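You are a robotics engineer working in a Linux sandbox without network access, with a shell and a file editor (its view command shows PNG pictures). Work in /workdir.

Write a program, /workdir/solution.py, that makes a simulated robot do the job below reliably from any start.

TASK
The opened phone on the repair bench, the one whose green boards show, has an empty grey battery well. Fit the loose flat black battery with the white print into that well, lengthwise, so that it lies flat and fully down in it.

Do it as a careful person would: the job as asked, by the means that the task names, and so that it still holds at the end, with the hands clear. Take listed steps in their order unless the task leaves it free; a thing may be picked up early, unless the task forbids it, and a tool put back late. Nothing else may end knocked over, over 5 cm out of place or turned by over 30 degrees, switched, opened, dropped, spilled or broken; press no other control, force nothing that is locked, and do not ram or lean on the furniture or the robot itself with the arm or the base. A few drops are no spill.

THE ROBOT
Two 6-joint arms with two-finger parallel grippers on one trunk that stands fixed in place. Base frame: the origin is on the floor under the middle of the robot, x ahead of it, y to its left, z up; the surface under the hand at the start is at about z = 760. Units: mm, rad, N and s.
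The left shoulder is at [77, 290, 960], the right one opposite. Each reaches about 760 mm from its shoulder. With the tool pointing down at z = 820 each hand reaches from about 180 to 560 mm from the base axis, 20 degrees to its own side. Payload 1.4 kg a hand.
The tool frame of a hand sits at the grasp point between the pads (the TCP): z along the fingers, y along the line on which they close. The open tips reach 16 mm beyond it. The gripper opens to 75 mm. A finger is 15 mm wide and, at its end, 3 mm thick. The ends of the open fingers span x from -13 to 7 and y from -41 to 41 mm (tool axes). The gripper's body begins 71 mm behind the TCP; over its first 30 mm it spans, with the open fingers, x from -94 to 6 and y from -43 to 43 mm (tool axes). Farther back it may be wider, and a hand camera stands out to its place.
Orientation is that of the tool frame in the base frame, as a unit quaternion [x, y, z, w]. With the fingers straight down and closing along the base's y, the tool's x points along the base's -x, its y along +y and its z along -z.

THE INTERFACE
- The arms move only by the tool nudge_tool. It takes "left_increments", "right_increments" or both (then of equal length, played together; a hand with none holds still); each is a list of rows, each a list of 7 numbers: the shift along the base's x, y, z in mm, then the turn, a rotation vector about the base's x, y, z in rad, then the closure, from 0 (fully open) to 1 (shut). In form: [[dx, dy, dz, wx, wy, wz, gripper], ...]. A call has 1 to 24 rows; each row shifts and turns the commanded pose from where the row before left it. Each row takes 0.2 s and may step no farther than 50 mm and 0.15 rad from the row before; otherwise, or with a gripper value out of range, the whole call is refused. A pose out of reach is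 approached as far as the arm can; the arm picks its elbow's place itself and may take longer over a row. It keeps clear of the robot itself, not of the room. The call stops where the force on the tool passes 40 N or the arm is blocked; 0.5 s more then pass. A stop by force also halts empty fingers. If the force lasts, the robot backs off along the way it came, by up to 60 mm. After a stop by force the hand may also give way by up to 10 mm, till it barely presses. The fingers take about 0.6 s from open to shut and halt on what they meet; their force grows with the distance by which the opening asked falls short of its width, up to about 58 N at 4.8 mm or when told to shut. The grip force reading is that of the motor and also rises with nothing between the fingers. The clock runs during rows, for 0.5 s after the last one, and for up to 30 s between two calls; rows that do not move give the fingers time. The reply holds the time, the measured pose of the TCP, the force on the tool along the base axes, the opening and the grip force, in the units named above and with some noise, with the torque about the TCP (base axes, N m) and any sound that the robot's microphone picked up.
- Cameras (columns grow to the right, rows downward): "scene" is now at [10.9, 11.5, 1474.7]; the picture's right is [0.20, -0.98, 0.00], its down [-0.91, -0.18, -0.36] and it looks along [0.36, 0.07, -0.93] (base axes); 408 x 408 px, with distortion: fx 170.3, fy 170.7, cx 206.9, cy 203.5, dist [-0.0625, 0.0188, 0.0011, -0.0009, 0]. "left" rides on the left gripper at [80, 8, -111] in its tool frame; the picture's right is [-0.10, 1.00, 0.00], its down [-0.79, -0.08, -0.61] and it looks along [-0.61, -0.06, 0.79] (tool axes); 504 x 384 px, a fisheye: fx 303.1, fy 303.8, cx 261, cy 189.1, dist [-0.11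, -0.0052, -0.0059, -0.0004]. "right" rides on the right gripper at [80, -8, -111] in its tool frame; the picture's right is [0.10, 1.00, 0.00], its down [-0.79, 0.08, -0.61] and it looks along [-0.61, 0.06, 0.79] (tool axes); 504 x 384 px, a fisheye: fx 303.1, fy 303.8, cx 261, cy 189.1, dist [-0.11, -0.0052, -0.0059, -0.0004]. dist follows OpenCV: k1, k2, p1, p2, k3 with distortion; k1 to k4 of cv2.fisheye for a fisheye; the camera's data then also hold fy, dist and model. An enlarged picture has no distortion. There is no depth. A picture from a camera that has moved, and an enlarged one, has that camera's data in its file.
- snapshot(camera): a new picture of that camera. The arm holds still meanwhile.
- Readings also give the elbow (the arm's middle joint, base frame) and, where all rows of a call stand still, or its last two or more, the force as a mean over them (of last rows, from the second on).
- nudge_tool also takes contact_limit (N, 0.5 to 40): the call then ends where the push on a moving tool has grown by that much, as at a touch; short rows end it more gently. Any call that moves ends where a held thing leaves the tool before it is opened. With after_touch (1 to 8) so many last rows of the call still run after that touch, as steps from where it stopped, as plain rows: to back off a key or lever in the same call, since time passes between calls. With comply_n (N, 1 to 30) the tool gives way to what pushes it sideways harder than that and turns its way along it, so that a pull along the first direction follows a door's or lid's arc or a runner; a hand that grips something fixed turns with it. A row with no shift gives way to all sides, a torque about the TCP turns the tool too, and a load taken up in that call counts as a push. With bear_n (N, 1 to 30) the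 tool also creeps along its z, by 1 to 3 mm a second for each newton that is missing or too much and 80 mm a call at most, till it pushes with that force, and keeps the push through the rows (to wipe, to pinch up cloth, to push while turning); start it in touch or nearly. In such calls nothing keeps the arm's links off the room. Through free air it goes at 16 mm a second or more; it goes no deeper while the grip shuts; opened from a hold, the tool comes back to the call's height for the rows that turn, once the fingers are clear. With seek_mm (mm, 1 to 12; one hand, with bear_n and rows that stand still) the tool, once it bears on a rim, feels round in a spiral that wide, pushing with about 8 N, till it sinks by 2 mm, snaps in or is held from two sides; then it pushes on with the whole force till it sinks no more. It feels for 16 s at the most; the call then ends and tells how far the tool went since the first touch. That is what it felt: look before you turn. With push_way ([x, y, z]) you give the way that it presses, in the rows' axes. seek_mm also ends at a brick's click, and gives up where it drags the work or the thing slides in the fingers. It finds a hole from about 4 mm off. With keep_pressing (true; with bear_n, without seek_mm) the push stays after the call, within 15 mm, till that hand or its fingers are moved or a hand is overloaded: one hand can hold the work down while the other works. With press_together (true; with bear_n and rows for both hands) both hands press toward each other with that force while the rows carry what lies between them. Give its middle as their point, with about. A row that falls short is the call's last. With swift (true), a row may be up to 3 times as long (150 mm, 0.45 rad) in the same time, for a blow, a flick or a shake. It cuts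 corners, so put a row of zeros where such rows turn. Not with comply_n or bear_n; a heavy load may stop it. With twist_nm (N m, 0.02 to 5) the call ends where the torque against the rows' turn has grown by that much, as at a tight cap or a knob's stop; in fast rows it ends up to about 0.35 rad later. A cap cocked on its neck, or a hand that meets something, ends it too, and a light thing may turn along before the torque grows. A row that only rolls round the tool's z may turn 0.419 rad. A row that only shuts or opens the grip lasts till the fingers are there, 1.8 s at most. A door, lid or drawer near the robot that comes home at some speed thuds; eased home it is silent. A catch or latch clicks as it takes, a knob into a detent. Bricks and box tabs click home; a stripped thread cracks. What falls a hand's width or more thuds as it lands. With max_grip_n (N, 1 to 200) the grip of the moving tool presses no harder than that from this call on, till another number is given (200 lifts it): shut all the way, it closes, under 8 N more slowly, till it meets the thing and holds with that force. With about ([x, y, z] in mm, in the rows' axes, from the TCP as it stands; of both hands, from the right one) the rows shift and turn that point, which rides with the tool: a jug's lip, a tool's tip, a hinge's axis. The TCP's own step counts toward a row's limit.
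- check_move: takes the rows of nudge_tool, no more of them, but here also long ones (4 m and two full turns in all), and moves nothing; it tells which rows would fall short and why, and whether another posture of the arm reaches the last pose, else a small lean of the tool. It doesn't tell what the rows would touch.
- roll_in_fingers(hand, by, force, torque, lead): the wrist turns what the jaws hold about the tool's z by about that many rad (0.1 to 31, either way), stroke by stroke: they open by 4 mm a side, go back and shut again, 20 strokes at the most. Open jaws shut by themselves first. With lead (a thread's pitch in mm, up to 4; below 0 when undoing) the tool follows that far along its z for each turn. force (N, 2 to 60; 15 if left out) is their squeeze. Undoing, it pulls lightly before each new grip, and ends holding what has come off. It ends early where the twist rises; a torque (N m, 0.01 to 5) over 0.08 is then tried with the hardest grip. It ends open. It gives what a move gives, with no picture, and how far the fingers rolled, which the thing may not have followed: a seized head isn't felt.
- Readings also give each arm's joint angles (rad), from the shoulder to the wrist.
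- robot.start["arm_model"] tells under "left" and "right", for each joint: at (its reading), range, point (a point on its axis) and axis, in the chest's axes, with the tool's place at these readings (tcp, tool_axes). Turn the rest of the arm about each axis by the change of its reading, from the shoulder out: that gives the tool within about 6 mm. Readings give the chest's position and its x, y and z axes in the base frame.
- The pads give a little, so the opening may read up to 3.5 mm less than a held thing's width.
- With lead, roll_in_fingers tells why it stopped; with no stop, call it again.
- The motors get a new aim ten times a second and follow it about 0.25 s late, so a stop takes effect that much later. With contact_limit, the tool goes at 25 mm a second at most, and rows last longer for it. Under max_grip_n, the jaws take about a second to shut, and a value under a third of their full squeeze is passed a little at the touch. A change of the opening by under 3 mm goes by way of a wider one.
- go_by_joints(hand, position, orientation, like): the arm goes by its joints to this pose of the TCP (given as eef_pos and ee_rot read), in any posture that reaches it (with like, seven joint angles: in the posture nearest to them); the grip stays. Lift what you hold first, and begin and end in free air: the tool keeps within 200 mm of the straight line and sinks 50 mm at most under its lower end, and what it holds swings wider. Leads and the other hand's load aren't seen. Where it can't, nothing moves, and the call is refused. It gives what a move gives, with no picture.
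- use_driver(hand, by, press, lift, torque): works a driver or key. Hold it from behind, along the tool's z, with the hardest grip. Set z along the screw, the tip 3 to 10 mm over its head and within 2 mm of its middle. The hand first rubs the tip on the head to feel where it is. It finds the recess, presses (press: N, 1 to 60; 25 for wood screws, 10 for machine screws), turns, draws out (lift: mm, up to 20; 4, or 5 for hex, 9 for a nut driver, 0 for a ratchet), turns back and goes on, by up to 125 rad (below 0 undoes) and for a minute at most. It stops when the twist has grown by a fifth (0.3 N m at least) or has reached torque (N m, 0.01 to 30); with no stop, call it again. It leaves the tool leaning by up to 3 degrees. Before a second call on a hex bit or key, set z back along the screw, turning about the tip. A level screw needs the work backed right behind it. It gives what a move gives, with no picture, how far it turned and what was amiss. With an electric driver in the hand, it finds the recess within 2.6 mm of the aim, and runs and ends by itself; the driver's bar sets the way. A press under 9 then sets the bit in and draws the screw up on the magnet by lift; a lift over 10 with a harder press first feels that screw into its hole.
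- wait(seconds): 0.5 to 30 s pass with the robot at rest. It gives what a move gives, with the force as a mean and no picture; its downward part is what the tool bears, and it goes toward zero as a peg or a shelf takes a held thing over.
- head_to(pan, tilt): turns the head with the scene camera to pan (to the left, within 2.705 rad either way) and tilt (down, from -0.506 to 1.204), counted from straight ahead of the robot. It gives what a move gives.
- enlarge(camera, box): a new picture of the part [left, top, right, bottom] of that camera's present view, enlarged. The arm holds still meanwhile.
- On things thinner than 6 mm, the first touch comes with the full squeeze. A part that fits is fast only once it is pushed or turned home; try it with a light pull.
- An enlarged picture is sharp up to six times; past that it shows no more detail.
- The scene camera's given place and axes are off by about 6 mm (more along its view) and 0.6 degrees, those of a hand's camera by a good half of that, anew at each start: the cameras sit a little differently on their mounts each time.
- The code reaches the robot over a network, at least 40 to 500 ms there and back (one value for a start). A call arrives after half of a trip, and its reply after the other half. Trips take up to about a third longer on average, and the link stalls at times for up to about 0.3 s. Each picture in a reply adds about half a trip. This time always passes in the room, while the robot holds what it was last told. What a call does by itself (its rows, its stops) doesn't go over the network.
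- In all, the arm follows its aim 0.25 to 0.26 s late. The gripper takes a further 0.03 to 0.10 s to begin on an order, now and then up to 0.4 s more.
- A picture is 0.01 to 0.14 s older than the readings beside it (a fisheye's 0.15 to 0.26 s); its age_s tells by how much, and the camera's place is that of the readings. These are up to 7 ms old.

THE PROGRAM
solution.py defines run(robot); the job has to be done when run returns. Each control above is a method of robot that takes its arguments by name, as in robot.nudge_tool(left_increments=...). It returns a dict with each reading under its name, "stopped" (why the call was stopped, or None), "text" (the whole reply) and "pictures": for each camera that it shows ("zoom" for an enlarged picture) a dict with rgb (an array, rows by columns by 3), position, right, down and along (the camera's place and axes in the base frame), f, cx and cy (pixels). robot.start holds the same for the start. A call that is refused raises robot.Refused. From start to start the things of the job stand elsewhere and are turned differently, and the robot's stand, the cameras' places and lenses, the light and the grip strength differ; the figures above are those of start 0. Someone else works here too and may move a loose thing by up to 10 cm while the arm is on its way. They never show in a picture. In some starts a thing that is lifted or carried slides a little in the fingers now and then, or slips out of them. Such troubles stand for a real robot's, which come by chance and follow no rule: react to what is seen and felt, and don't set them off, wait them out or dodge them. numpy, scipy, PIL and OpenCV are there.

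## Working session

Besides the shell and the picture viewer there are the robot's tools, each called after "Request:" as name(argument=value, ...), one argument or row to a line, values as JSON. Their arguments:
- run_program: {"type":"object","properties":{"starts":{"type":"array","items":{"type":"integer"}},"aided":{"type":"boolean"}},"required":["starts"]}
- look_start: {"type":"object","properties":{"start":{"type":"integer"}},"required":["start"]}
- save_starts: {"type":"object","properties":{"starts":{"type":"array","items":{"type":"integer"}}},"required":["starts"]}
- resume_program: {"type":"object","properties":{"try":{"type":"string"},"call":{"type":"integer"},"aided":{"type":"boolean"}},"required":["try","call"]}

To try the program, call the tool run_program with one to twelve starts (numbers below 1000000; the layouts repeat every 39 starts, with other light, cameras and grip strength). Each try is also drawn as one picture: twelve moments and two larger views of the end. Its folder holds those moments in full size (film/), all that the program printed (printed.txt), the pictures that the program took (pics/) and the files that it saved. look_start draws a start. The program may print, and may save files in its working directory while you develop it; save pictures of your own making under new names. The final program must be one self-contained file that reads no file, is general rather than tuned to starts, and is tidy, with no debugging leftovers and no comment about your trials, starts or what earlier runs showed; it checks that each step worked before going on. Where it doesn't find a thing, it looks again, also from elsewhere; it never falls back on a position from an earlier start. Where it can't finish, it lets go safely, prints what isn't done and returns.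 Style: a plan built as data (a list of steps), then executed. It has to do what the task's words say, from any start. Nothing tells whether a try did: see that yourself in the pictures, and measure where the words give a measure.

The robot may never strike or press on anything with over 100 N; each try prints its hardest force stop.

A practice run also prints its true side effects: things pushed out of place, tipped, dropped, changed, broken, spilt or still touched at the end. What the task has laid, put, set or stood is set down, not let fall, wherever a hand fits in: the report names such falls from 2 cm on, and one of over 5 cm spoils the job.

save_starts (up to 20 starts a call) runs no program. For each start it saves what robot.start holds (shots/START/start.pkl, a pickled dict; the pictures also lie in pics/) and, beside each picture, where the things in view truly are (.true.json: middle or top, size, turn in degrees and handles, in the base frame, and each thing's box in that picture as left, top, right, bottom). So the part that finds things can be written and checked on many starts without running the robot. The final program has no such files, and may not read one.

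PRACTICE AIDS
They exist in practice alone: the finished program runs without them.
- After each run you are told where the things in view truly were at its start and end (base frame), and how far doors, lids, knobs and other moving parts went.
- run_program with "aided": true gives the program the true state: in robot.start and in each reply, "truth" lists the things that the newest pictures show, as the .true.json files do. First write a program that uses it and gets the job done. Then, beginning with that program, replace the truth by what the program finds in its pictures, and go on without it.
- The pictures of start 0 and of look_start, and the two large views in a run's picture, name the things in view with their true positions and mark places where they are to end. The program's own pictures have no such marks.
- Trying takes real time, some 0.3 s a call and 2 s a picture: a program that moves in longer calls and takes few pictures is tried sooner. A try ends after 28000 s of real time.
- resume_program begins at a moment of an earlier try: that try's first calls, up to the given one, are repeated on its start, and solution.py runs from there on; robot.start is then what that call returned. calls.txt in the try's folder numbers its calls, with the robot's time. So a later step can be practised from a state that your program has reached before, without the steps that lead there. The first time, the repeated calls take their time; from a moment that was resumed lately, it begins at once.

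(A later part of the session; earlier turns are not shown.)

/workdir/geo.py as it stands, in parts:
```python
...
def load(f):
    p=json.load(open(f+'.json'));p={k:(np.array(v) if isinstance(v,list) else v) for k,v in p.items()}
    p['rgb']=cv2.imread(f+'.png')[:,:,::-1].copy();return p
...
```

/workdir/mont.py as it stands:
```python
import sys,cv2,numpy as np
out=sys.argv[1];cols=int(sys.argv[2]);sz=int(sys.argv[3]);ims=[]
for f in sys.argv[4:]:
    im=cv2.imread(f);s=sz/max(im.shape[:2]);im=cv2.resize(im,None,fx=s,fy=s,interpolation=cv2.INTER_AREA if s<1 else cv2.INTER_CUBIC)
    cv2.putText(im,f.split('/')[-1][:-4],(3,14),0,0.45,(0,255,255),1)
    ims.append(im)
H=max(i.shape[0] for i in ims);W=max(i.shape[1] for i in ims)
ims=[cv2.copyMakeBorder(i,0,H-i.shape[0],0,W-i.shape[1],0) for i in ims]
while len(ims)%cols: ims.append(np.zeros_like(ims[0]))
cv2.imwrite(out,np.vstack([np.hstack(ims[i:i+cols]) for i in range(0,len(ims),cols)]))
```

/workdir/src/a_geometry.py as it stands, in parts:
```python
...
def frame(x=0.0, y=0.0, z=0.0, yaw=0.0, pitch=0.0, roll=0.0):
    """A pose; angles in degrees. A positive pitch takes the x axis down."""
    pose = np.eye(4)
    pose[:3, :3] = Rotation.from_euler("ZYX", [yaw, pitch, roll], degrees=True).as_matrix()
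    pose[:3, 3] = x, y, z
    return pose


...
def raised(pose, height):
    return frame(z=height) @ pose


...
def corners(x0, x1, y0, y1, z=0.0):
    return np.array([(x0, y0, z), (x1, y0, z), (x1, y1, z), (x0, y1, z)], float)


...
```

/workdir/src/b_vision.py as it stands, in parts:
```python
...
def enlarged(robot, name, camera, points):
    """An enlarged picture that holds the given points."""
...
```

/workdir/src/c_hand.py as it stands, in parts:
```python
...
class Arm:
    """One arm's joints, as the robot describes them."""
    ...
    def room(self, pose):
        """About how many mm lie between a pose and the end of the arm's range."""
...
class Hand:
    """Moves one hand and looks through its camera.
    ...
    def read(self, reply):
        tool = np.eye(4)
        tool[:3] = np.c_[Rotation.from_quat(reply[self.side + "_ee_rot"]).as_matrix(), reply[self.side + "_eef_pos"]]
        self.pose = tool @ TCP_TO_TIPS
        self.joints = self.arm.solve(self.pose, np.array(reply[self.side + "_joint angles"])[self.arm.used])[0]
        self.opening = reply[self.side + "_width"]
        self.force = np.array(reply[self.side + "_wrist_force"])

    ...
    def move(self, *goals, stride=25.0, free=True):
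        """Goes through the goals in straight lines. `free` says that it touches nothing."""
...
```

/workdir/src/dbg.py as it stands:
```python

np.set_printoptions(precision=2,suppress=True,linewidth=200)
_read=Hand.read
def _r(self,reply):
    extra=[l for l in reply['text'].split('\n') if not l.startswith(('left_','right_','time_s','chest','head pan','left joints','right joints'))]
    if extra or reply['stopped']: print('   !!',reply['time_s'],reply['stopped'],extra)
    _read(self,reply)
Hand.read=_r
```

Request:
run_program(
  starts=[3,24,36],
  aided=true,
)

```text
start 3: the program ran to its end; ended at 86 s after 52 calls; force stops 0; side effects: none; picture: runs/011_start3/film.png
truly, at the start (base frame, mm): fitted battery middle [437.0, -150.0, 762.0], turned 156.0 degrees; phone battery well top [373.0, 65.0, 762.0], turned 135.0 degrees; opened phone middle [382.0, 57.0, 763.0], turned 135.0 degrees; steel parts dish middle [481.0, 163.0, 768.0], turned 135.0 degrees; flux tin lid middle [343.0, 315.0, 776.0], turned 135.0 degrees; flux tin middle [343.0, 315.0, 768.0], turned 135.0 degrees; nylon spudger middle [429.0, 316.0, 762.0], turned 137.0 degrees; straight tweezers leg middle [537.0, 208.0, 764.0], turned to -0.0 degrees (shut 0.0, open 2.0); straight tweezers middle [529.0, 216.0, 761.0], turned 133.0 degrees; SIM card tray middle [509.0, 296.0, 764.0], turned 136.0 degrees; yellow screen cloth middle [582.0, 70.0, 761.0]; opening pick middle [449.0, 363.0, 763.0], turned -175.0 degrees; SIM card tray middle [532.0, 307.0, 764.0], turned 138.0 degrees; opening pick middle [495.0, 367.0, 763.0], turned 135.0 degrees; speaker module middle [394.0, 415.0, 765.0], turned 125.0 degrees; SIM card tray middle [551.0, 321.0,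 764.0], turned 124.0 degrees
truly, at the end (base frame, mm): fitted battery middle [517.0, -94.0, 762.0], turned 167.0 degrees; phone battery well top [374.0, 64.0, 762.0], turned 135.0 degrees; opened phone middle [383.0, 55.0, 763.0], turned 135.0 degrees; steel parts dish middle [481.0, 163.0, 768.0], turned 135.0 degrees; yellow screen cloth middle [582.0, 70.0, 761.0]; straight tweezers leg middle [537.0, 208.0, 764.0], turned to -0.0 degrees (shut 0.0, open 2.0); straight tweezers middle [529.0, 216.0, 761.0], turned 133.0 degrees; glass dish middle [247.0, 445.0, 775.0], turned 135.0 degrees; flux tin lid middle [343.0, 315.0, 776.0], turned 135.0 degrees; flux tin middle [343.0, 315.0, 768.0], turned 135.0 degrees; suction cup middle [350.0, 487.0, 781.0], turned 165.0 degrees; speaker module middle [394.0, 415.0, 765.0], turned 125.0 degrees; nylon spudger middle [429.0, 316.0, 762.0], turned 137.0 degrees; SIM card tray middle [509.0, 296.0, 764.0], turned 136.0 degrees; battery tester middle [159.0, 513.0, 767.0], turned 135.0 degrees; camera module middle [421.0, 431.0, 765.0], turned 155.0 degrees
truly, parts that move: straight tweezers leg turns from 0 (shut) to 2 (open) degrees: -0 at the start, -0 to -0 on the way, -0 at the end; battery test button slides from 0 (shut) to 2 (open) mm: -0 at the start, -0 to -0 on the way, -0 at the end
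1 763.64 134.82] E [35.59  0.95  2.73  0.15 10.68  0.21] tips [-6.89  0.27 19.11] inhand [-2.28 -0.54  4.92 -0.1  -0.16 -0.21] F [-1.49 -1.87  0.87] lead [ 0.93 -1.29 -4.78] 0.0 0.83
LOST
press P [370.46  74.57 763.52 134.81] E [35.59  0.95  2.73  0.15 10.68  0.21] tips [-6.53  2.03 13.3 ] inhand [-0.85  1.21 -0.73 -0.01 -0.26  0.39] F [-0.17 -1.34  1.56] lead [ 0.89 -3.72 -7.83] 0.0 0.77
LOST
press P [370.6   74.45 763.46 134.82] E [35.59  0.95  2.73  0.15 10.68  0.21] tips [-6.44  2.31 10.02] inhand [-0.15  1.47 -3.94  0.02 -0.31  0.53] F [-0.46 -0.49  1.81] lead [ 0.61 -4.   -7.51] 0.0 0.67
LOST
press P [370.15  74.65 763.81 134.83] E [35.59  0.95  2.73  0.15 10.68  0.21] tips [-6.39  2.44  6.89] inhand [ 0.48  1.59 -7.    0.02 -0.31  0.57] F [-0.45  0.48  1.37] lead [ 1.01 -3.98 -7.72] 0.0 0.66
LOST
drag P [370.39  73.56 762.52 134.78] E [35.59  0.95  2.73  0.15 10.68  0.21] tips [-5.01  2.14  6.36] inhand [ 1.93  1.28 -7.27  0.07 -0.32  0.54] F [-0.93 -8.04  2.51] lead [ 1.68 -3.02 -5.95] 0.0 0.66
LOST
drag P [370.61  73.88 763.67 134.81] E [35.59  0.95  2.73  0.15 10.68  0.21] tips [-2.27  1.62  5.27] inhand [ 4.83  0.75 -7.83  0.06 -0.25  0.47] F [-0.08 -3.28  1.14] lead [ 2.03 -2.93 -5.99] 0.0 0.68
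LOST
drag P [371.17  73.72 764.28 134.84] E [35.59  0.95  2.73  0.15 10.68  0.21] tips [0.1  2.01 5.32] inhand [ 7.14  1.15 -7.34 -0.03 -0.06  0.63] F [0.33 4.49 0.61] lead [ 2.17 -3.64 -6.65] 0.0 0.67
LOST
drag P [371.19  73.18 763.62 134.88] E [35.59  0.95  2.73  0.15 10.68  0.21] tips [1.46 1.85 5.39] inhand [ 8.47  0.98 -7.02  0.03  0.02  0.79] F [-1.07 -0.75  0.81] lead [ 3.39 -3.09 -6.09] 0.0 0.75
LOST
drag P [371.6   72.7  763.67 134.93] E [35.59  0.95  2.73  0.15 10.68  0.21] tips [3.99 1.76 5.37] inhand [10.96  0.88 -6.57 -0.13  0.38  0.57] F [-1.92 -3.84  1.15] lead [ 3.24 -2.96 -6.16] 0.0 0.76
LOST
drag P [372.16  71.39 763.52 134.97] E [35.59  0.95  2.73  0.15 10.68  0.21] tips [6.43 1.72 5.38] inhand [13.35  0.84 -6.11 -0.21  0.48  0.58] F [-2.56 -7.3   1.29] lead [ 2.47 -2.39 -6.06] 0.0 0.76
LOST
up P [372.47  73.33 764.78 135.01] E [35.59  0.95  2.73  0.15 10.68  0.21] tips [ 7.29  1.37 29.4 ] inhand [ 9.75  0.57 17.66 -0.33  0.63  0.61] F [-0.27  0.79 -1.24] lead [1.31 2.97 7.68] 0.0 0.82
LOST
up P [372.74  73.38 764.57 135.02] E [35.59  0.95  2.73  0.15 10.68  0.21] tips [ 7.36  1.59 30.36] inhand [ 9.64  0.8  18.61 -0.28  0.59  0.91] F [ 0.45  1.77 -1.67] lead [1.06 2.41 6.96] 0.0 0.91
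B in P [  5.56  -0.83  13.85   0.15 -10.68  -0.21]

start 24: the program ran to its end; ended at 102 s after 74 calls; force stops 4, the hardest at 40 N; side effects: none; picture: runs/011_start24/film.png
truly, at the start (base frame, mm): fitted battery middle [445.0, -115.0, 762.0], turned 148.0 degrees; phone battery well top [373.0, 65.0, 762.0], turned 135.0 degrees; opened phone middle [382.0, 57.0, 763.0], turned 135.0 degrees; steel parts dish middle [481.0, 163.0, 768.0], turned 135.0 degrees; flux tin lid middle [343.0, 315.0, 776.0], turned 135.0 degrees; flux tin middle [343.0, 315.0, 768.0], turned 135.0 degrees; straight tweezers leg middle [537.0, 208.0, 764.0], turned to -0.0 degrees (shut 0.0, open 2.0); straight tweezers middle [529.0, 216.0, 761.0], turned 133.0 degrees; nylon spudger middle [429.0, 316.0, 762.0], turned 137.0 degrees; yellow screen cloth middle [582.0, 70.0, 761.0]; SIM card tray middle [509.0, 296.0, 764.0], turned 136.0 degrees; opening pick middle [449.0, 363.0, 763.0], turned -175.0 degrees; SIM card tray middle [532.0, 307.0, 764.0], turned 138.0 degrees; opening pick middle [495.0, 367.0, 763.0], turned 135.0 degrees; SIM card tray middle [551.0, 321.0, 764.0], turned 124.0 degrees; speaker module middle [394.0, 415.0, 765.0], turned 125.0 degrees
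truly, at the end (base frame, mm): fitted battery middle [349.0, 50.0, 769.0], turned -80.0 degrees; phone battery well top [345.0, 63.0, 762.0], turned 147.0 degrees; opened phone middle [355.0, 57.0, 763.0], turned 147.0 degrees; steel parts dish middle [481.0, 163.0, 768.0], turned 135.0 degrees; glass dish middle [247.0, 445.0, 775.0], turned 135.0 degrees; flux tin lid middle [343.0, 315.0, 776.0], turned 135.0 degrees; yellow screen cloth middle [582.0, 70.0, 761.0]; straight tweezers leg middle [537.0, 208.0, 764.0], turned to -0.0 degrees (shut 0.0, open 2.0); straight tweezers middle [529.0, 216.0, 761.0], turned 133.0 degrees; flux tin middle [343.0, 315.0, 768.0], turned 135.0 degrees; suction cup middle [350.0, 487.0, 781.0], turned 165.0 degrees; speaker module middle [394.0, 415.0, 765.0], turned 125.0 degrees; nylon spudger middle [429.0, 316.0, 762.0], turned 137.0 degrees; battery tester middle [159.0, 513.0, 767.0], turned 135.0 degrees; camera module middle [421.0, 431.0, 765.0], turned 155.0 degrees; SIM card tray middle [509.0, 296.0, 764.0], turned 136.0 degrees
truly, parts that move: straight tweezers leg turns from 0 (shut) to 2 (open) degrees: -0 at the start, -0 to -0 on the way, -0 at the end; battery test button slides from 0 (shut) to 2 (open) mm: -0 at the start, -0 to -0 on the way, -0 at the end
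6 -0.51 -8.99] 0.0 0.0
   !! 85.9 None ['stops so far: 4, the hardest at 40 N']
press P [370.2   83.11 808.41 -38.55] E [ 40.23   1.16 -36.02 -43.01  -3.42   0.15] tips [  8.73  27.53 -33.77] inhand [ 1.69 -2.19  1.41 -0.09 -0.2  -0.13] F [-0.18  6.44  2.6 ] lead [ -0.55  -0.04 -12.03] 0.0 0.0
   !! 87.9 None ['stops so far: 4, the hardest at 40 N']
drag P [370.2   83.11 808.41 -38.55] E [ 41.69   1.1  -36.15 -42.88  -3.47   0.52] tips [ 10.31  27.3  -34.06] inhand [ 1.88 -2.11  1.28 -0.28 -0.14 -0.48] F [-0.93  4.19  2.37] lead [  0.87   0.19 -11.74] 0.0 0.0
   !! 89.9 None ['stops so far: 4, the hardest at 40 N']
drag P [370.2   83.11 808.41 -38.55] E [ 42.91   0.73 -35.71 -42.76  -3.49   0.29] tips [ 11.44  26.85 -33.57] inhand [ 1.87 -2.17  1.33 -0.46 -0.17 -0.3 ] F [-0.14  0.06  3.4 ] lead [  2.75   0.63 -12.23] 0.0 0.0
   !! 92.2 None ['stops so far: 4, the hardest at 40 N']
drag P [370.2   83.11 808.41 -38.55] E [ 43.82   0.72 -35.69 -42.72  -3.43   0.34] tips [ 12.43  26.73 -33.6 ] inhand [ 1.99 -2.15  1.23 -0.72 -0.18 -0.49] F [-1.26 -1.73  3.19] lead [  4.75   0.75 -12.2 ] 0.0 0.0
   !! 94.2 None ['stops so far: 4, the hardest at 40 N']
drag P [370.2   83.11 808.41 -38.55] E [ 45.46   0.52 -35.58 -42.69  -3.63   0.46] tips [ 14.09  26.51 -33.63] inhand [ 2.03 -2.13  1.23 -0.7   0.12 -0.79] F [-0.77  1.88  2.67] lead [  6.09   0.98 -12.16] 0.0 0.0
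   !! 96.1 None ['stops so far: 4, the hardest at 40 N']
drag P [370.2   83.11 808.41 -38.55] E [ 48.05   0.63 -35.71 -42.66  -3.58   0.46] tips [ 16.68  26.59 -33.67] inhand [ 2.05 -2.14  1.29 -0.68  0.15 -0.87] F [-1.77  3.12  2.8 ] lead [  6.5    0.9  -12.12] 0.0 0.0
   !! 98.1 None ['stops so far: 4, the hardest at 40 N']
drag P [370.2   83.11 808.41 -38.55] E [ 51.35   0.83 -35.62 -42.73  -3.6    0.41] tips [ 20.06  26.87 -33.49] inhand [ 2.07 -2.07  1.41 -0.64  0.19 -0.83] F [-1.06  4.44  3.38] lead [  6.12   0.62 -12.31] 0.0 0.0
   !! 100.3 None ['stops so far: 4, the hardest at 40 N']
up P [370.2   83.11 808.41 -38.55] E [ 50.54  -1.74 -33.73 -42.84  -3.58   0.12] tips [19.23 27.59 -8.11] inhand [ 1.28  0.27 24.95 -0.6   0.56  0.08] F [-1.33  5.1  -0.6 ] lead [ 1.74 -5.6   5.68] 0.0 0.0
   !! 102.2 None ['stops so far: 4, the hardest at 40 N']
up P [370.2   83.11 808.41 -38.55] E [ 50.46  -1.52 -34.32 -42.78  -3.25   0.12] tips [19.45 27.28 -7.87] inhand [ 1.75  0.14 25.5  -0.64  0.2   0.01] F [ 0.89 -1.41 -2.35] lead [ 1.51 -5.29  5.44] 0.0 0.0
B in P [-19.18 -27.42 -33.44 -42.78   3.25  -0.12]

start 36: the program ran to its end; ended at 115 s after 71 calls; force stops 0; side effects: none; picture: runs/011_start36/film.png
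truly, at the start (base frame, mm): fitted battery middle [441.0, -105.0, 762.0], turned 166.0 degrees; phone battery well top [338.0, 101.0, 762.0], turned 135.0 degrees; opened phone middle [346.0, 92.0, 763.0], turned 135.0 degrees; steel parts dish middle [445.0, 198.0, 768.0], turned 135.0 degrees; inner cover middle [559.0, -219.0, 761.0], turned 135.0 degrees; flux tin lid middle [308.0, 350.0, 776.0], turned 135.0 degrees; flux tin middle [308.0, 350.0, 768.0], turned 135.0 degrees; straight tweezers leg middle [501.0, 243.0, 764.0], turned to -0.0 degrees (shut 0.0, open 2.0); straight tweezers middle [494.0, 252.0, 761.0], turned 133.0 degrees; yellow screen cloth middle [547.0, 105.0, 761.0]; nylon spudger middle [394.0, 351.0, 762.0], turned 137.0 degrees; SIM card tray middle [474.0, 331.0, 764.0], turned 136.0 degrees; cracked screen glass middle [636.0, -35.0, 769.0], turned -134.0 degrees; cracked phone middle [636.0, -35.0, 764.0], turned -134.0 degrees; SIM card tray middle [496.0, 342.0, 764.0], turned 138.0 degrees; opening pick middle [414.0, 399.0, 763.0], turned -175.0 degrees
truly, at the end (base frame, mm): fitted battery middle [453.0, -21.0, 762.0], turned 163.0 degrees; phone battery well top [340.0, 98.0, 762.0], turned 135.0 degrees; opened phone middle [349.0, 90.0, 763.0], turned 135.0 degrees; steel parts dish middle [445.0, 198.0, 768.0], turned 135.0 degrees; yellow screen cloth middle [547.0, 105.0, 761.0]; flux tin lid middle [308.0, 350.0, 776.0], turned 135.0 degrees; straight tweezers leg middle [501.0, 243.0, 764.0], turned to -0.0 degrees (shut 0.0, open 2.0); straight tweezers middle [494.0, 252.0, 761.0], turned 133.0 degrees; flux tin middle [308.0, 350.0, 768.0], turned 135.0 degrees; glass dish middle [212.0, 481.0, 775.0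], turned 135.0 degrees; speaker module middle [359.0, 450.0, 765.0], turned 125.0 degrees; nylon spudger middle [394.0, 351.0, 762.0], turned 137.0 degrees; suction cup middle [315.0, 523.0, 781.0], turned 165.0 degrees; camera module middle [386.0, 466.0, 765.0], turned 155.0 degrees; opening pick middle [414.0, 399.0, 763.0], turned -175.0 degrees; SIM card tray middle [474.0, 331.0, 764.0], turned 136.0 degrees
truly, parts that move: straight tweezers leg turns from 0 (shut) to 2 (open) degrees: -0 at the start, -0 to -0 on the way, -0 at the end
7.5   0.64 -3.15  0.2  10.93 -0.15] tips [ 8.52  3.08 27.77] inhand [-1.63  2.52 19.68 -0.05 -0.06 -0.24] F [-0.39  5.88 -0.34] lead [-1.66 -1.53  4.29] 0.0 0.86
LOST
press P [337.19  93.89 767.06 133.22] E [47.5   0.64 -3.15  0.2  10.93 -0.15] tips [ 7.49 -0.92  6.49] inhand [ 1.37 -1.42 -1.42  0.03  0.13  0.11] F [1.68 0.32 1.79] lead [-5.06 -5.47 -8.02] 0.0 0.85
LOST
press P [337.34  93.86 767.26 133.25] E [47.5   0.64 -3.15  0.2  10.93 -0.15] tips [ 6.4  -1.83  3.81] inhand [ 0.81 -2.33 -4.26  0.09  0.11  0.1 ] F [ 1.09 -0.74  1.41] lead [-4.09 -4.63 -8.54] 0.0 0.85
LOST
press P [337.51  93.43 767.12 133.21] E [47.5   0.64 -3.15  0.2  10.93 -0.15] tips [ 6.23 -1.54  1.16] inhand [ 1.16 -2.02 -6.9   0.11  0.13  0.09] F [ 1.06 -1.08  2.39] lead [-4.36 -4.76 -8.76] 0.0 0.85
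LOST
drag P [338.22  93.2  767.12 133.1 ] E [47.5   0.64 -3.15  0.2  10.93 -0.15] tips [ 6.2  -1.57  1.12] inhand [ 1.13 -2.06 -6.94  0.1   0.14  0.01] F [ 0.01 -7.89  0.6 ] lead [-1.96 -5.06 -8.78] 0.0 0.85
LOST
drag P [339.47  92.25 766.94 132.96] E [47.5   0.64 -3.15  0.2  10.93 -0.15] tips [ 6.23 -1.6   1.11] inhand [ 1.16 -2.08 -6.95  0.1   0.15 -0.02] F [-0.49 -4.64  1.85] lead [-0.53 -5.3  -8.66] 0.0 0.85
LOST
drag P [339.68  92.02 766.91 132.96] E [47.5   0.64 -3.15  0.2  10.93 -0.15] tips [ 6.3  -1.62  1.18] inhand [ 1.21 -2.1  -6.87  0.17  0.35 -0.01] F [-2.23 -6.5   0.88] lead [ 2.09 -5.27 -8.71] 0.0 0.85
LOST
drag P [340.42  91.43 766.91 133.03] E [47.5   0.64 -3.15  0.2  10.93 -0.15] tips [ 7.93 -1.53  1.17] inhand [ 2.82 -2.03 -6.57  0.05  0.45  0.07] F [ -1.33 -10.08   2.23] lead [ 2.52 -5.5  -8.75] 0.0 0.85
LOST
drag P [341.11  90.82 767.25 133.06] E [47.5   0.64 -3.15  0.2  10.93 -0.15] tips [ 8.92 -1.57  1.21] inhand [ 3.78 -2.06 -6.34  0.05  0.68  0.06] F [-1.09 -7.77  1.55] lead [ 3.61 -5.54 -9.18] 0.0 0.85
LOST
drag P [342.05  89.88 767.05 133.14] E [47.5   0.64 -3.15  0.2  10.93 -0.15] tips [10.29 -1.64  1.2 ] inhand [ 5.13 -2.14 -6.09 -0.03  0.77  0.05] F [-0.77 -4.48  1.34] lead [ 3.9  -5.55 -9.03] 0.0 0.85
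LOST
up P [340.11  90.34 767.86 133.18] E [47.5   0.64 -3.15  0.2  10.93 -0.15] tips [10.53 -0.75 27.64] inhand [ 0.35 -1.32 19.92 -0.02  0.82  0.09] F [-0.38  0.48 -1.39] lead [-0.22  1.79  7.35] 0.0 0.86
LOST
up P [339.75  90.2  767.77 133.19] E [47.5   0.64 -3.15  0.2  10.93 -0.15] tips [10.56 -0.1  28.28] inhand [ 0.26 -0.67 20.56  0.03  0.77  0.34] F [ 0.49 -1.22 -2.25] lead [-0.14  1.41  6.83] 0.0 0.91
B in P [ -6.4   -0.5    8.15   0.2  -10.93   0.15]
```

```bash
cd /workdir && for s in 3 24 36; do echo == $s; head -24 runs/011_start$s/printed.txt | cut -c1-260; done; ls runs/011_start3/pics | tr '\n' ' '
```

```text
== 3
cal True [-1.78  1.83  2.62]
B [ 439.61 -143.06  764.02  156.05    0.6    -1.98] tips in B [ 0.32 -5.12 66.34  0.57 -9.35 -1.83] F [-3.1 -2.5 -0.2] 74.8
cal True [-1.78  1.83  2.62]
B [519.18 -89.19 768.2  163.37   1.39  -2.89] tips in B [-62.18 -73.16  21.23  -7.18  -9.28  -1.09] F [-2.1 -1.9  0.6] 74.8
[0.86 1.   1.   0.13]
B [518.83 -88.67 768.79 163.44   1.36  -2.13] tips in B [-61.95 -73.81  19.53  -7.37  -9.2   -0.34] F [-2.1 -1.9  0.6] 74.8
B [518.04 -88.43 765.21 163.53   1.27  -2.06] tips in B [ 0.46  0.23  9.81 -0.12 -9.81  0.29] F [-7.2 -4.3  1.1] 74.8
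B [517.83 -88.58 765.08 163.48   1.35  -2.09] tips in B [  1.11   1.55  -1.5   -0.02 -10.2    0.2 ] F [3.1 0.1 2.9] 74.7
B [518.64 -85.23 765.05 163.74   1.32  -2.05] tips in B [  1.77  -0.11  -1.8   -0.27 -10.36   0.63] F [-3.9 -2.2  1.9] 62.2
   !! 35.5 stopped in row 5 (right hand): the held thing left the tool; the commanded pose is now the measured one ['stopped in row 5 (right hand): the held thing left the tool; the commanded pose is now the measured one']
B [517.35 -87.25 765.46 166.94   1.28  -1.9 ] tips in B [  1.55   1.04  22.38  -3.45 -10.05   0.4 ] F [-9.1 -4.3  0.4] 32.1
1.204568862915039
LOST
a P [370.16  77.72 764.34 134.95] E [47.75 -6.15 19.93 -0.05  9.26 -2.5 ] tips [11.46 -3.97 51.8 ] inhand [  1.55   1.04  22.38  -3.45 -10.05   0.4 ] F [ 0.72  6.48 -0.93] lead [-0.9  -0.07  5.78] 0.0 0.67
LOST
hover P [369.4   78.37 764.34 135.09] E [38.08  1.17 10.96  0.1  10.15 -0.02] tips [ 2.3   2.15 43.46] inhand [  1.55   1.04  22.38  -3.45 -10.05   0.4 ] F [ 0.15  4.8  -0.38] lead [-0.7   0.66  3.05] 0.0 0.67
LOST
floor P [370.28  76.8  763.48 134.97] E [35.59  0.95  2.73  0.15 10.68  0.21] tips [ 0.11  1.8  35.57] inhand [  1.55   1.04  22.38  -3.45 -10.05   0.4 ] F [-0.21 -1.34  0.05] lead [ 0.93 -2.55 -5.11] 0.0 0.61
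LOST
open P [370.58  76.28 763.67 134.89] E [35.59  0.95  2.73  0.15 10.68  0.21] tips [-0.46  0.27 33.82] inhand [ 1.31 -0.49 20.57 -3.41 -9.64 -0.21] F [-1.27 -2.11  0.27] lead [ 1.06 -0.71 -3.58] 0.9 0.99
LOST
up P [370.74  77.42 764.66 134.93] E [35.59  0.95  2.73  0.15 10.68  0.21] tips [-0.38 -0.16 48.2 ] inhand [-1.27 -0.88 34.72 -3.41 -9.64 -0.32] F [-0.27  3.07 -0.96] lead [0.59 3.27 7.25] 0.9 0.99
B in P [  5.56  -0.83  13.85   0.15 -10.68  -0.21]
LOST
== 24
cal True [-5.13 -1.75  3.78]
B [453.1  -99.41 763.93 146.71   2.39  -4.13] tips in B [  3.14 -11.1   67.     1.82  -7.66  -3.89] F [-5.2 -2.9 -0.3] 74.7
cal True [-5.13 -1.75  3.78]
B [ 448.9  -100.55  764.1   146.68    2.45   -4.53] tips in B [ 1.9   5.33 19.6   0.16 -9.92 -0.26] F [ 0.8 -0.2  1.4] 74.7
[1. 1. 1. 1.]
B [448.   -99.89 766.04 146.71   2.41  -4.88] tips in B [ 2.81  5.12 17.48  0.2  -9.95 -0.64] F [ 0.8 -0.2  1.4] 74.7
B [ 447.5  -102.03  766.62  146.53    2.39   -4.92] tips in B [  0.43   2.24   4.33   0.13 -10.14  -0.1 ] F [0.  1.  1.4] 74.7
B [ 447.38 -102.79  766.18  146.5     2.39   -4.9 ] tips in B [  0.99   1.49  -1.7    0.09 -10.18   0.11] F [0.7 0.7 4. ] 74.6
B [ 447.65 -101.16  766.26  147.      2.5    -4.95] tips in B [ 1.17  0.02 -1.68 -0.32 -9.94  0.19] F [-0.6  1.2  4.5] 62.2
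B [ 444.32 -102.16  792.26  147.09    2.01   -4.42] tips in B [ 1.16  0.04 -1.69 -0.32 -9.94  0.21] F [-0.2  0.6 -2.9] 62.2
0.9182220697402954
a P [386.33  69.57 764.03 -46.73] E [ -31.72    9.84   20.78 -178.99   11.23   -4.46] tips [ 8.47 10.36 30.37] inhand [ 1.21  0.07 -1.71 -0.34 -9.98  0.15] F [0.15 6.56 0.54] lead [ 1.57  0.8  -1.8 ] 0.0 0.33
   !! 43.0 stopped in row 18 (right hand): the force on the tool passed its limit at 40 N (the readings are from after the stop); the commanded pose is now the measured one ['stops so far: 1, the hardest at 40 N', 'stopped in row 18 (right hand): the force on 
hover P [373.51  70.07 765.92 -47.4 ] E [  5.42 -73.53   0.43 -81.52   4.55   3.14] tips [ -0.55 -32.91   4.47] inhand [ 1.26  0.13 -2.54 -0.08 -2.73 -1.06] F [  1.34 -10.43  -5.82] lead [ 1.09 -0.28  1.99] 0.0 0.1
   !! 45.2 stopped in row 3 (right hand): the force on the tool passed its limit at 40 N (the readings are from after the stop); the commanded pose is now the measured one ['stops so far: 2, the hardest at 40 N', 'stopped in row 3 (right hand): the force on th
hover P [366.52  76.62 801.22 -49.41] E [ 16.01 -56.75 -35.43 -76.5   -3.99  28.9 ] tips [  6.28 -16.73 -37.88] inhand [ 1.25  0.1  -2.87 -0.05 -2.22 -1.22] F [ -0.35 -10.05   0.1 ] lead [ 0.12 -2.27  2.88] 0.0 0.17
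   !! 48.3 stopped in row 4 (right hand): the force on the tool passed its limit at 40 N (the readings are from after the stop); the commanded pose is now the measured one ['stops so far: 3, the hardest at 40 N', 'stopped in row 4 (right hand): the force on th
hover P [376.46  80.48 792.45 -48.31] E [ 13.45 -51.64 -24.21 -69.97  -1.73  20.  ] tips [ -0.58 -12.94 -25.24] inhand [ 1.33  0.14 -3.13 -0.03 -3.49 -1.32] F [ 0.44  4.07 -2.17] lead [-1.21  0.57  1.88] 0.0 0.24
   !! 52.4 stopped in row 9 (right hand): the force on the tool passed its limit at 40 N (the readings are from after the stop); the commanded pose is now the measured one ['stops so far: 4, the hardest at 40 N', 'stopped in row 9 (right hand): the force on th
floor P [376.56  83.91 804.63 -44.05] E [ 27.3  -46.56 -37.88 -38.32   8.92  -5.58] tips [ -4.59 -21.18 -30.87] inhand [ 1.15  0.07 -2.68 -0.14  0.2  -1.09] F [ 0.28 -2.9  -1.3 ] lead [ 0.11  1.54 -0.58] 0.0 0.14
   !! 54.5 None ['stops so far: 4, the hardest at 40 N']
slide P [376.56  83.91 804.63 -44.05] E [ 26.32 -12.37 -50.3  -38.05  11.09  -3.78] tips [ -5.4   12.7  -41.79] inhand [ 1.19  0.16 -2.71 -0.17  0.12 -1.08] F [  3.43 -12.62  -3.17] lead [ 3.91 -9.06 10.34] 0.0 0.0
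   !! 56.7 None ['stops so far: 4, the hardest at 40 N']
slide P [370.2   83.11 808.41 -38.55] E [ 24.58 -27.98 -36.95 -44.26   4.07  -7.65] tips [ -4.78   0.91 -33.45] inhand [ 1.17  0.13 -2.71 -0.14  0.13 -1.05] F [  0.41 -10.03   0.24] lead [ 4.08  1.56 -2.71] 0.0 0.16
== 36
cal False None
B [ 436.19 -109.75  764.6   164.83   -4.09    0.01] tips in B [ -0.6    6.72  65.81   1.   -14.1    0.28] F [-3.4 -3.2  0.5] 74.9
cal False None
B [485.16 -59.26 763.23 166.42  -3.57  -0.13] tips in B [-36.74 -60.79  22.06  -1.83  -9.66  -0.14] F [0.1 1.4 0.9] 74.9
[1.   1.   1.   0.33]
B [485.01 -58.77 763.99 166.4   -3.37  -0.02] tips in B [-36.48 -61.59  20.93  -1.84  -9.41  -0.07] F [0.1 1.4 0.9] 74.9
B [483.78 -56.79 766.24 166.77  -2.99   0.09] tips in B [-0.52 -1.66  1.75 -0.72 -9.23 -0.14] F [-6.1 -3.7  0.3] 74.9
B [484.07 -57.43 766.08 166.89  -3.01   0.06] tips in B [  1.46   2.05  -2.88  -0.15 -10.15   0.5 ] F [0.4 0.  1.1] 74.9
B [483.81 -58.39 766.06 166.89  -3.05   0.04] tips in B [ -0.17   2.9   -5.85   0.19 -10.29   0.09] F [-4.6 -3.9  0.6] 62.0
B [480.87 -59.12 787.6  166.88  -3.86   0.73] tips in B [ -0.18   2.93  -5.84   0.19 -10.28   0.09] F [ 0.9 -0.3 -3.8] 62.0
   !! 35.5 stopped in row 7 (right hand): the held thing left the tool; the commanded pose is now the measured one ['stopped in row 7 (right hand): the held thing left the tool; the commanded pose is now the measured one']
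0.969881534576416
LOST
a P [340.14  93.61 768.68 132.86] E [119.24  12.72  20.96  15.97   5.19   1.78] tips [77.33  3.86 22.39] inhand [ -0.18   2.93  -5.84   0.19 -10.28   0.09] F [ 0.13 -3.53 -0.15] lead [ 0.67 -0.4  -0.16] 0.0 0.54
LOST
hover P [335.1   92.6  766.06 133.16] E [42.96  5.56 13.   -0.28 10.66  0.13] tips [ 0.55  8.7  18.4 ] inhand [ -0.18   2.93  -5.84   0.19 -10.28   0.09] F [ 1.75 -2.23  0.38] lead [-4.99 -3.47 -5.07] 0.0 0.64
LOST
hover P [335.71  92.47 766.57 133.18] E [38.06  1.57 10.49 -0.03 11.03  0.26] tips [-4.31  4.53 16.18] inhand [ -0.18   2.93  -5.84   0.19 -10.28   0.09] F [-0.59  6.23 -0.34] lead [-6.02  0.17  7.08] 0.0 0.58
LOST
hover P [335.75  92.57 766.48 133.19] E [37.92 -1.17 11.33  0.03 10.99 -0.17] tips [-4.47  1.73 16.97] inhand [ -0.18   2.93  -5.84   0.19 -10.28   0.09] F [ 0.18  0.19 -0.88] lead [-5.5   0.04  4.86] 0.0 0.57
LOST
floor P [335.75  92.45 765.51 133.2 ] E [37.56  1.28  4.87  0.14 11.1   0.39] tips [-4.82  4.12 10.62] inhand [ -0.18   2.93  -5.84   0.19 -10.28   0.09] F [0.14 0.   1.51] lead [-4.42 -4.87 -9.52] 0.0 0.57
LOST
down P [336.47  92.28 765.81 133.21] E [37.49 -0.08 -0.07  0.08 11.1   0.03] tips [-4.89  2.78  5.66] inhand [ -0.18   2.93  -5.84   0.19 -10.28   0.09] F [ 0.88 -2.43  1.02] lead [-4.96 -3.93 -7.39] 0.0 0.57
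000_left.json 000_left.png 000_right.json 000_right.png 000_scene.json 000_scene.png 004_zoom.json 004_zoom.png 006_zoom.json 006_zoom.png 010_zoom.json 010_zoom.png 011_zoom.json 011_zoom.png 014_zoom.json 014_zoom.png 017_zoom.json 017_zoom.png 019_zoom.json 019_zoom.png 022_zoom.json 022_zoom.png 024_zoom.json 024_zoom.png 027_zoom.json 027_zoom.png 029_zoom.json 029_zoom.png 032_zoom.json 032_zoom.png 034_zoom.json 034_zoom.png 038_zoom.json 038_zoom.png 040_zoom.json 040_zoom.png 043_zoom.json 043_zoom.png 045_zoom.json 045_zoom.png 047_zoom.json 047_zoom.png 050_zoom.json 050_zoom.png 052_zoom.json 052_zoom.png 054_zoom.json 054_zoom.png 057_zoom.json 057_zoom.png 059_zoom.json 059_zoom.png 062_zoom.json 062_zoom.png 064_zoom.json 064_zoom.png 
```

View /workdir/runs/011_start3/film.png

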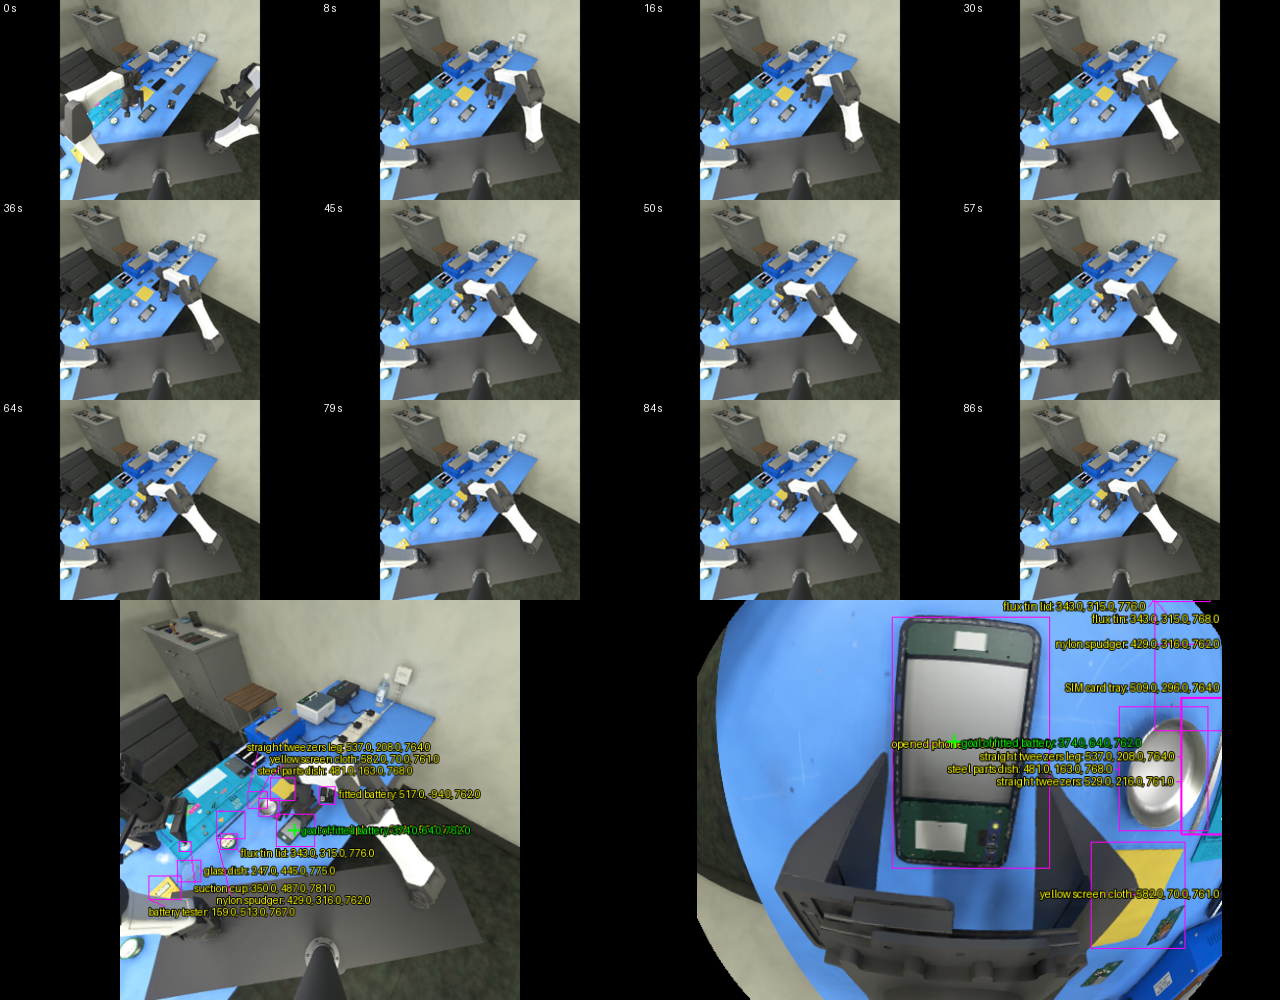

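```bash
cd /workdir && ls runs/011_start36/pics | head -30 | tr '\n' ' '; python mont.py v/m.png 3 504 runs/011_start36/pics/{004,006,009}_zoom.png $(ls runs/011_start24/pics/*zoom.png | sed -n '1p;9p;10p')
```

```text
000_left.json 000_left.png 000_right.json 000_right.png 000_scene.json 000_scene.png 004_zoom.json 004_zoom.png 006_zoom.json 006_zoom.png 009_zoom.json 009_zoom.png 011_zoom.json 011_zoom.png 012_zoom.json 012_zoom.png 015_zoom.json 015_zoom.png 018_zoom.json 018_zoom.png 020_zoom.json 020_zoom.png 023_zoom.json 023_zoom.png 025_zoom.json 025_zoom.png 028_zoom.json 028_zoom.png 030_zoom.json 030_zoom.png 
```

View /workdir/v/m.png

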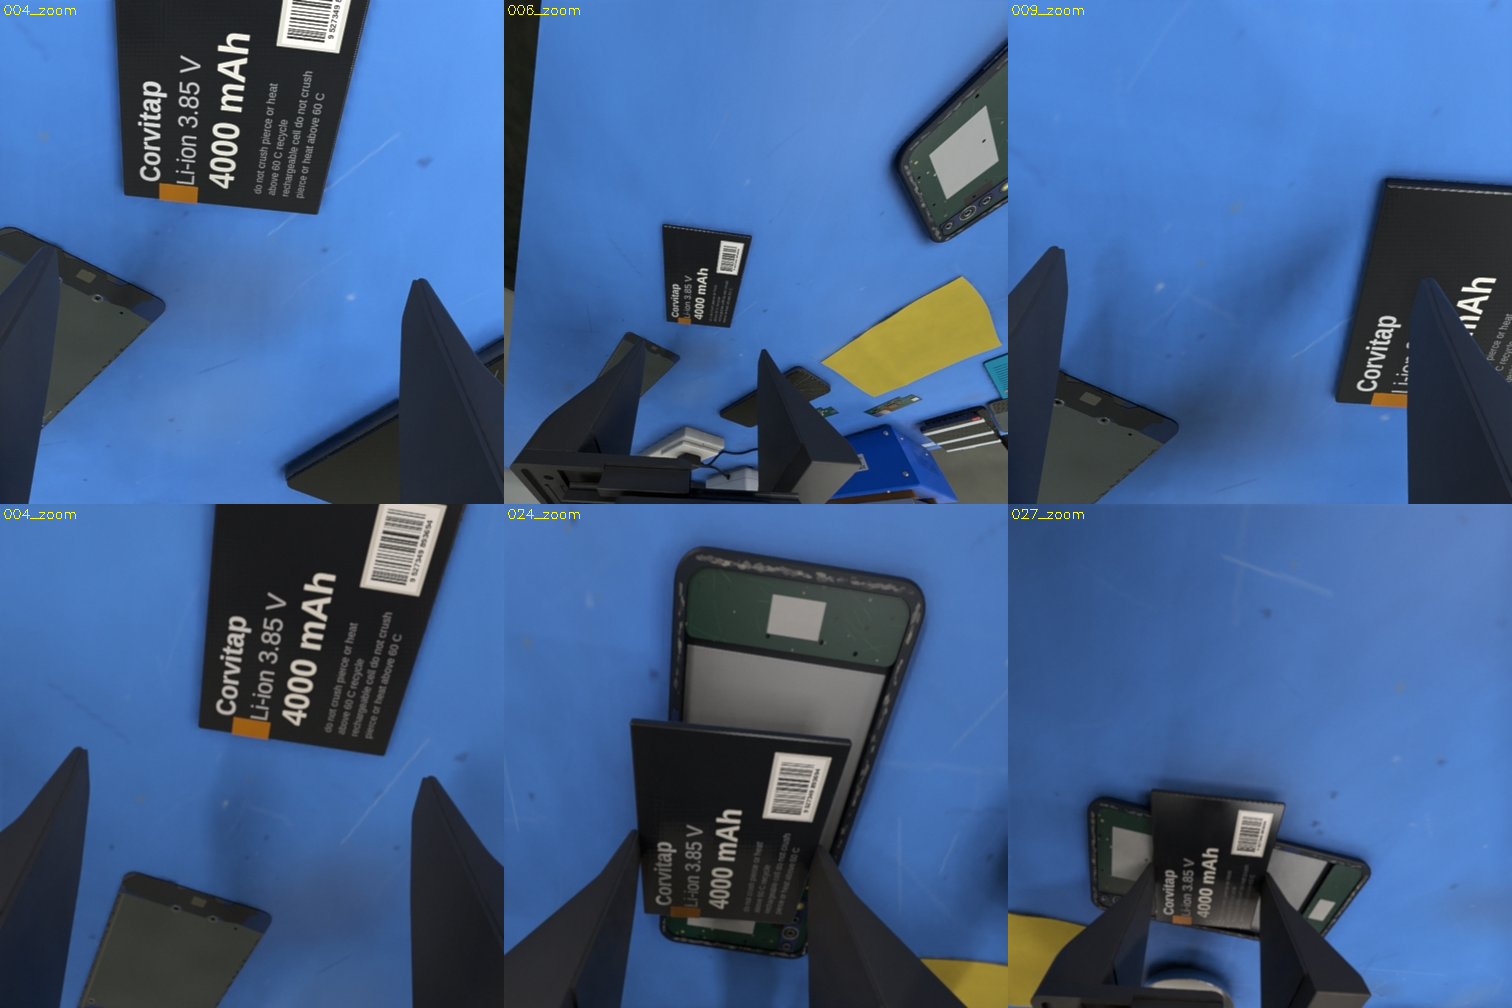

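```bash
cd /workdir && grep -h -i "reach" runs/*/printed.txt | cut -c1-330 | head -5; cat > t12.py <<'EOF'
import pickle,json,glob
exec(open('src/a_geometry.py').read()+open('src/b_vision.py').read()+open('src/c_hand.py').read())
np.set_printoptions(precision=0,suppress=True,linewidth=200)
for s in range(39):
    st=pickle.load(open(f'shots/{s}/start.pkl','rb'))
    t=json.load(open(glob.glob(f'/workdir/shots/{s}/pics/*scene*.true.json')[0]))['things']
    d={x['name']:x for x in t};b=d['fitted battery'];w=d['phone battery well']
    B=frame(*b['centre'][:2],763.3,b['yaw']);P=frame(*w['top'][:2],760,135)
    out=[]
    for side in('right','left'):
        A=Arm(st,side)
        g=[max(min(A.room(raised(B@frame(z=-3,yaw=f,pitch=p),h)) for h in(0,30)) for f in(0,180)) for p in(0,-10,-20,-30,-40)]
        i=[max(min(A.room(P@frame(z=h,yaw=f,pitch=p+11)) for h in(10,35)) for f in(0,180)) for p in(-10,-20,-30)]
        out+=[np.array(g),np.array(i)]
    print(s,b['centre'][:2],w['top'][:2],*out)
EOF
python t12.py
cat > src/x3.py <<'EOF'
def run(robot):
    L=Hand(robot,'left');H=Hand(robot,'right')
    L.move(frame(260,380,980));H.move(frame(260,-380,980))
    r=robot.head_to(pan=0,tilt=1.05);print(list(r['pictures']))
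    cam=robot.snapshot(camera='scene')['pictures']['scene']
    print({k:v for k,v in cam.items() if k!='rgb'})
    enlarged(robot,'scene',cam,corners(220,720,-330,330,760))
    enlarged(robot,'scene',cam,corners(250,650,-300,100,760))
    enlarged(robot,'scene',cam,corners(250,650,-100,300,760))
EOF
cat src/a_geometry.py src/b_vision.py src/c_hand.py src/dbg.py src/x3.py > solution.py
```

```text
0 [402.0, -56.0] [338.0, 101.0] [ 64. 105. 146. 187. 185.] [46. 40. 45.] [10. 33. 56. 76. 95.] [106. 143. 181.]
1 [510.0, -70.0] [373.0, 136.0] [-3. 21. 47. 72. 95.] [ -2. -23.  -2.] [-100.  -28.   -6.   33.   76.] [102. 139. 176.]
2 [537.0, -100.0] [373.0, 65.0] [20. 10. 29. 45. 60.] [48. 46. 48.] [-100. -100.  -25.   -3.   39.] [ 84. 127. 169.]
3 [437.0, -150.0] [373.0, 65.0] [ 88. 119. 150. 170. 147.] [48. 46. 48.] [-100.  -30.  -10.   21.   60.] [ 84. 127. 169.]
4 [474.0, -37.0] [409.0, 101.0] [-35.  35.  80. 124. 167.] [-2. -2. -2.] [-1. -3. -1.  1. -1.] [ 75. 117. 160.]
5 [518.0, -13.0] [409.0, 101.0] [-78.  -7.  28.  69. 109.] [-2. -2. -2.] [-31. -14.   5.  37.  68.] [ 75. 117. 160.]
6 [448.0, -113.0] [373.0, 65.0] [ 72.  95. 115. 134. 132.] [48. 46. 47.] [-29. -20.  -4.  22.  51.] [ 84. 127. 169.]
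7 [517.0, -77.0] [373.0, 136.0] [ 2. 19. 42. 64. 84.] [-2. -5. -2.] [-63. -33. -20.  -9.   5.] [102. 139. 176.]
8 [438.0, -180.0] [373.0, 65.0] [ 89. 127. 167. 191. 175.] [48. 46. 47.] [ -95. -101.  -98.  -95.  -92.] [ 84. 127. 169.]
9 [417.0, -51.0] [338.0, 101.0] [89. 81. 69. 56. 40.] [46. 40. 44.] [-10.  26.  70. 114. 157.] [106. 143. 181.]
10 [450.0, -166.0] [338.0, 101.0] [ 77. 112. 148. 180. 160.] [46. 40. 44.] [-86. -92. -89. -28. -24.] [106. 143. 180.]
11 [484.0, -52.0] [409.0, 101.0] [37. 36. 37. 34. 28.] [-2. -2. -2.] [-88. -13.  18.  59. 100.] [ 75. 117. 160.]
12 [526.0, -96.0] [409.0, 101.0] [-14.  17.  62. 106. 149.] [ -2. -23.  -2.] [-91. -88. -36. -32. -28.] [ 75. 117. 160.]
13 [608.0, -100.0] [444.0, 65.0] [-59. -28. -19. -12.  -5.] [-2. -2. -2.] [-100. -100.  -54.  -32.  -11.] [ 27.  70. 113.]
14 [476.0, -107.0] [373.0, 65.0] [53. 68. 81. 91. 98.] [48. 46. 47.] [-100.  -28.  -10.   16.   49.] [ 84. 127. 169.]
15 [461.0, -107.0] [409.0, 101.0] [ 39.  80. 123. 165. 193.] [-2. -2. -2.] [-45. -22.  -8.  10.  35.] [ 75. 117. 160.]
16 [453.0, -156.0] [373.0, 65.0] [ 67. 106. 146. 186. 178.] [48. 46. 48.] [-100.  -37.  -21.   -5.   22.] [ 84. 127. 169.]
17 [487.0, -69.0] [338.0, 101.0] [  8.  41.  74. 106. 136.] [46. 40. 45.] [-43. -49. -11.  -3.   6.] [106. 143. 180.]
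18 [566.0, -97.0] [338.0, 101.0] [  1. -29.   6.  28.  49.] [46. 40. 45.] [-100.  -58.  -36.  -13.   19.] [106. 143. 180.]
19 [542.0, -146.0] [409.0, 101.0] [-45.  20.  60. 100. 139.] [-2. -2. -2.] [-149. -146. -143. -139. -136.] [ 75. 117. 160.]
20 [432.0, -127.0] [409.0, 101.0] [ 78. 114. 150. 182. 163.] [-2. -2. -2.] [-12. -20. -13.  -7.  -2.] [ 75. 117. 160.]
21 [409.0, -98.0] [338.0, 101.0] [ 82. 121. 161. 193. 178.] [46. 40. 45.] [-11.  -2.  25.  50.  75.] [106. 143. 181.]
22 [485.0, -54.0] [373.0, 65.0] [24. 36. 53. 69. 82.] [48. 46. 48.] [-36. -14.  19.  64. 108.] [ 84. 127. 169.]
23 [481.0, -86.0] [373.0, 65.0] [ 10.  53.  98. 142. 185.] [48. 46. 47.] [-55. -22. -10.   2.  22.] [ 84. 127. 169.]
24 [445.0, -115.0] [373.0, 65.0] [ 74.  98. 121. 143. 135.] [48. 46. 47.] [-100.  -20.    5.   49.   91.] [ 85. 127. 169.]
25 [524.0, -69.0] [373.0, 65.0] [-52.   8.  44.  79. 113.] [48. 46. 48.] [-100.  -33.  -13.   15.   53.] [ 84. 127. 169.]
26 [467.0, -100.0] [338.0, 101.0] [ 28.  72. 117. 162. 193.] [46. 40. 44.] [-49. -56. -14.  -7.  -2.] [106. 143. 181.]
27 [512.0, -156.0] [373.0, 65.0] [34. 52. 69. 84. 96.] [48. 46. 48.] [-100.  -58.  -35.  -13.   20.] [ 85. 127. 169.]
28 [556.0, -169.0] [409.0, 30.0] [-5. 14. 39. 63. 85.] [46. 46. 46.] [-160. -159. -160. -161.  -51.] [ 35.  78. 123.]
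29 [513.0, -148.0] [373.0, 65.0] [34. 49. 64. 76. 86.] [48. 46. 47.] [-100. -100.  -33.  -10.   24.] [ 84. 127. 169.]
30 [518.0, -104.0] [409.0, 30.0] [ -4.  28.  64.  99. 133.] [46. 46. 46.] [-100. -100.  -22.   -2.   36.] [ 35.  78. 123.]
31 [440.0, -106.0] [373.0, 65.0] [ 72.  99. 124. 148. 138.] [48. 46. 47.] [-57. -15.  -1.  25.  50.] [ 84. 127. 169.]
32 [543.0, -133.0] [373.0, 65.0] [-13.  16.  43.  69.  94.] [48. 46. 48.] [-70. -60. -51. -43. -35.] [ 84. 127. 169.]
33 [465.0, -107.0] [373.0, 65.0] [ 35.  77. 119. 161. 189.] [48. 46. 48.] [-22. -24.  -9.  10.  36.] [ 84. 127. 169.]
34 [467.0, -180.0] [409.0, 30.0] [ 59. 100. 143. 185. 191.] [46. 46. 46.] [-123. -119. -116. -113. -110.] [ 35.  78. 123.]
35 [511.0, -126.0] [373.0, 65.0] [  4.  42.  81. 120. 158.] [48. 46. 47.] [-115. -112. -108. -105. -102.] [ 84. 127. 169.]
36 [441.0, -105.0] [338.0, 101.0] [ 64.  97. 131. 163. 154.] [46. 40. 45.] [-89. -15.   9.  47.  83.] [106. 142. 180.]
37 [473.0, -46.0] [373.0, 65.0] [ -2.  41.  85. 130. 173.] [48. 46. 47.] [11. -6.  9. 28. 45.] [ 84. 127. 169.]
38 [527.0, -166.0] [409.0, 30.0] [50. 42. 49. 55. 57.] [46. 46. 46.] [-100. -100.  -45.  -24.   -2.] [ 35.  78. 123.]
```

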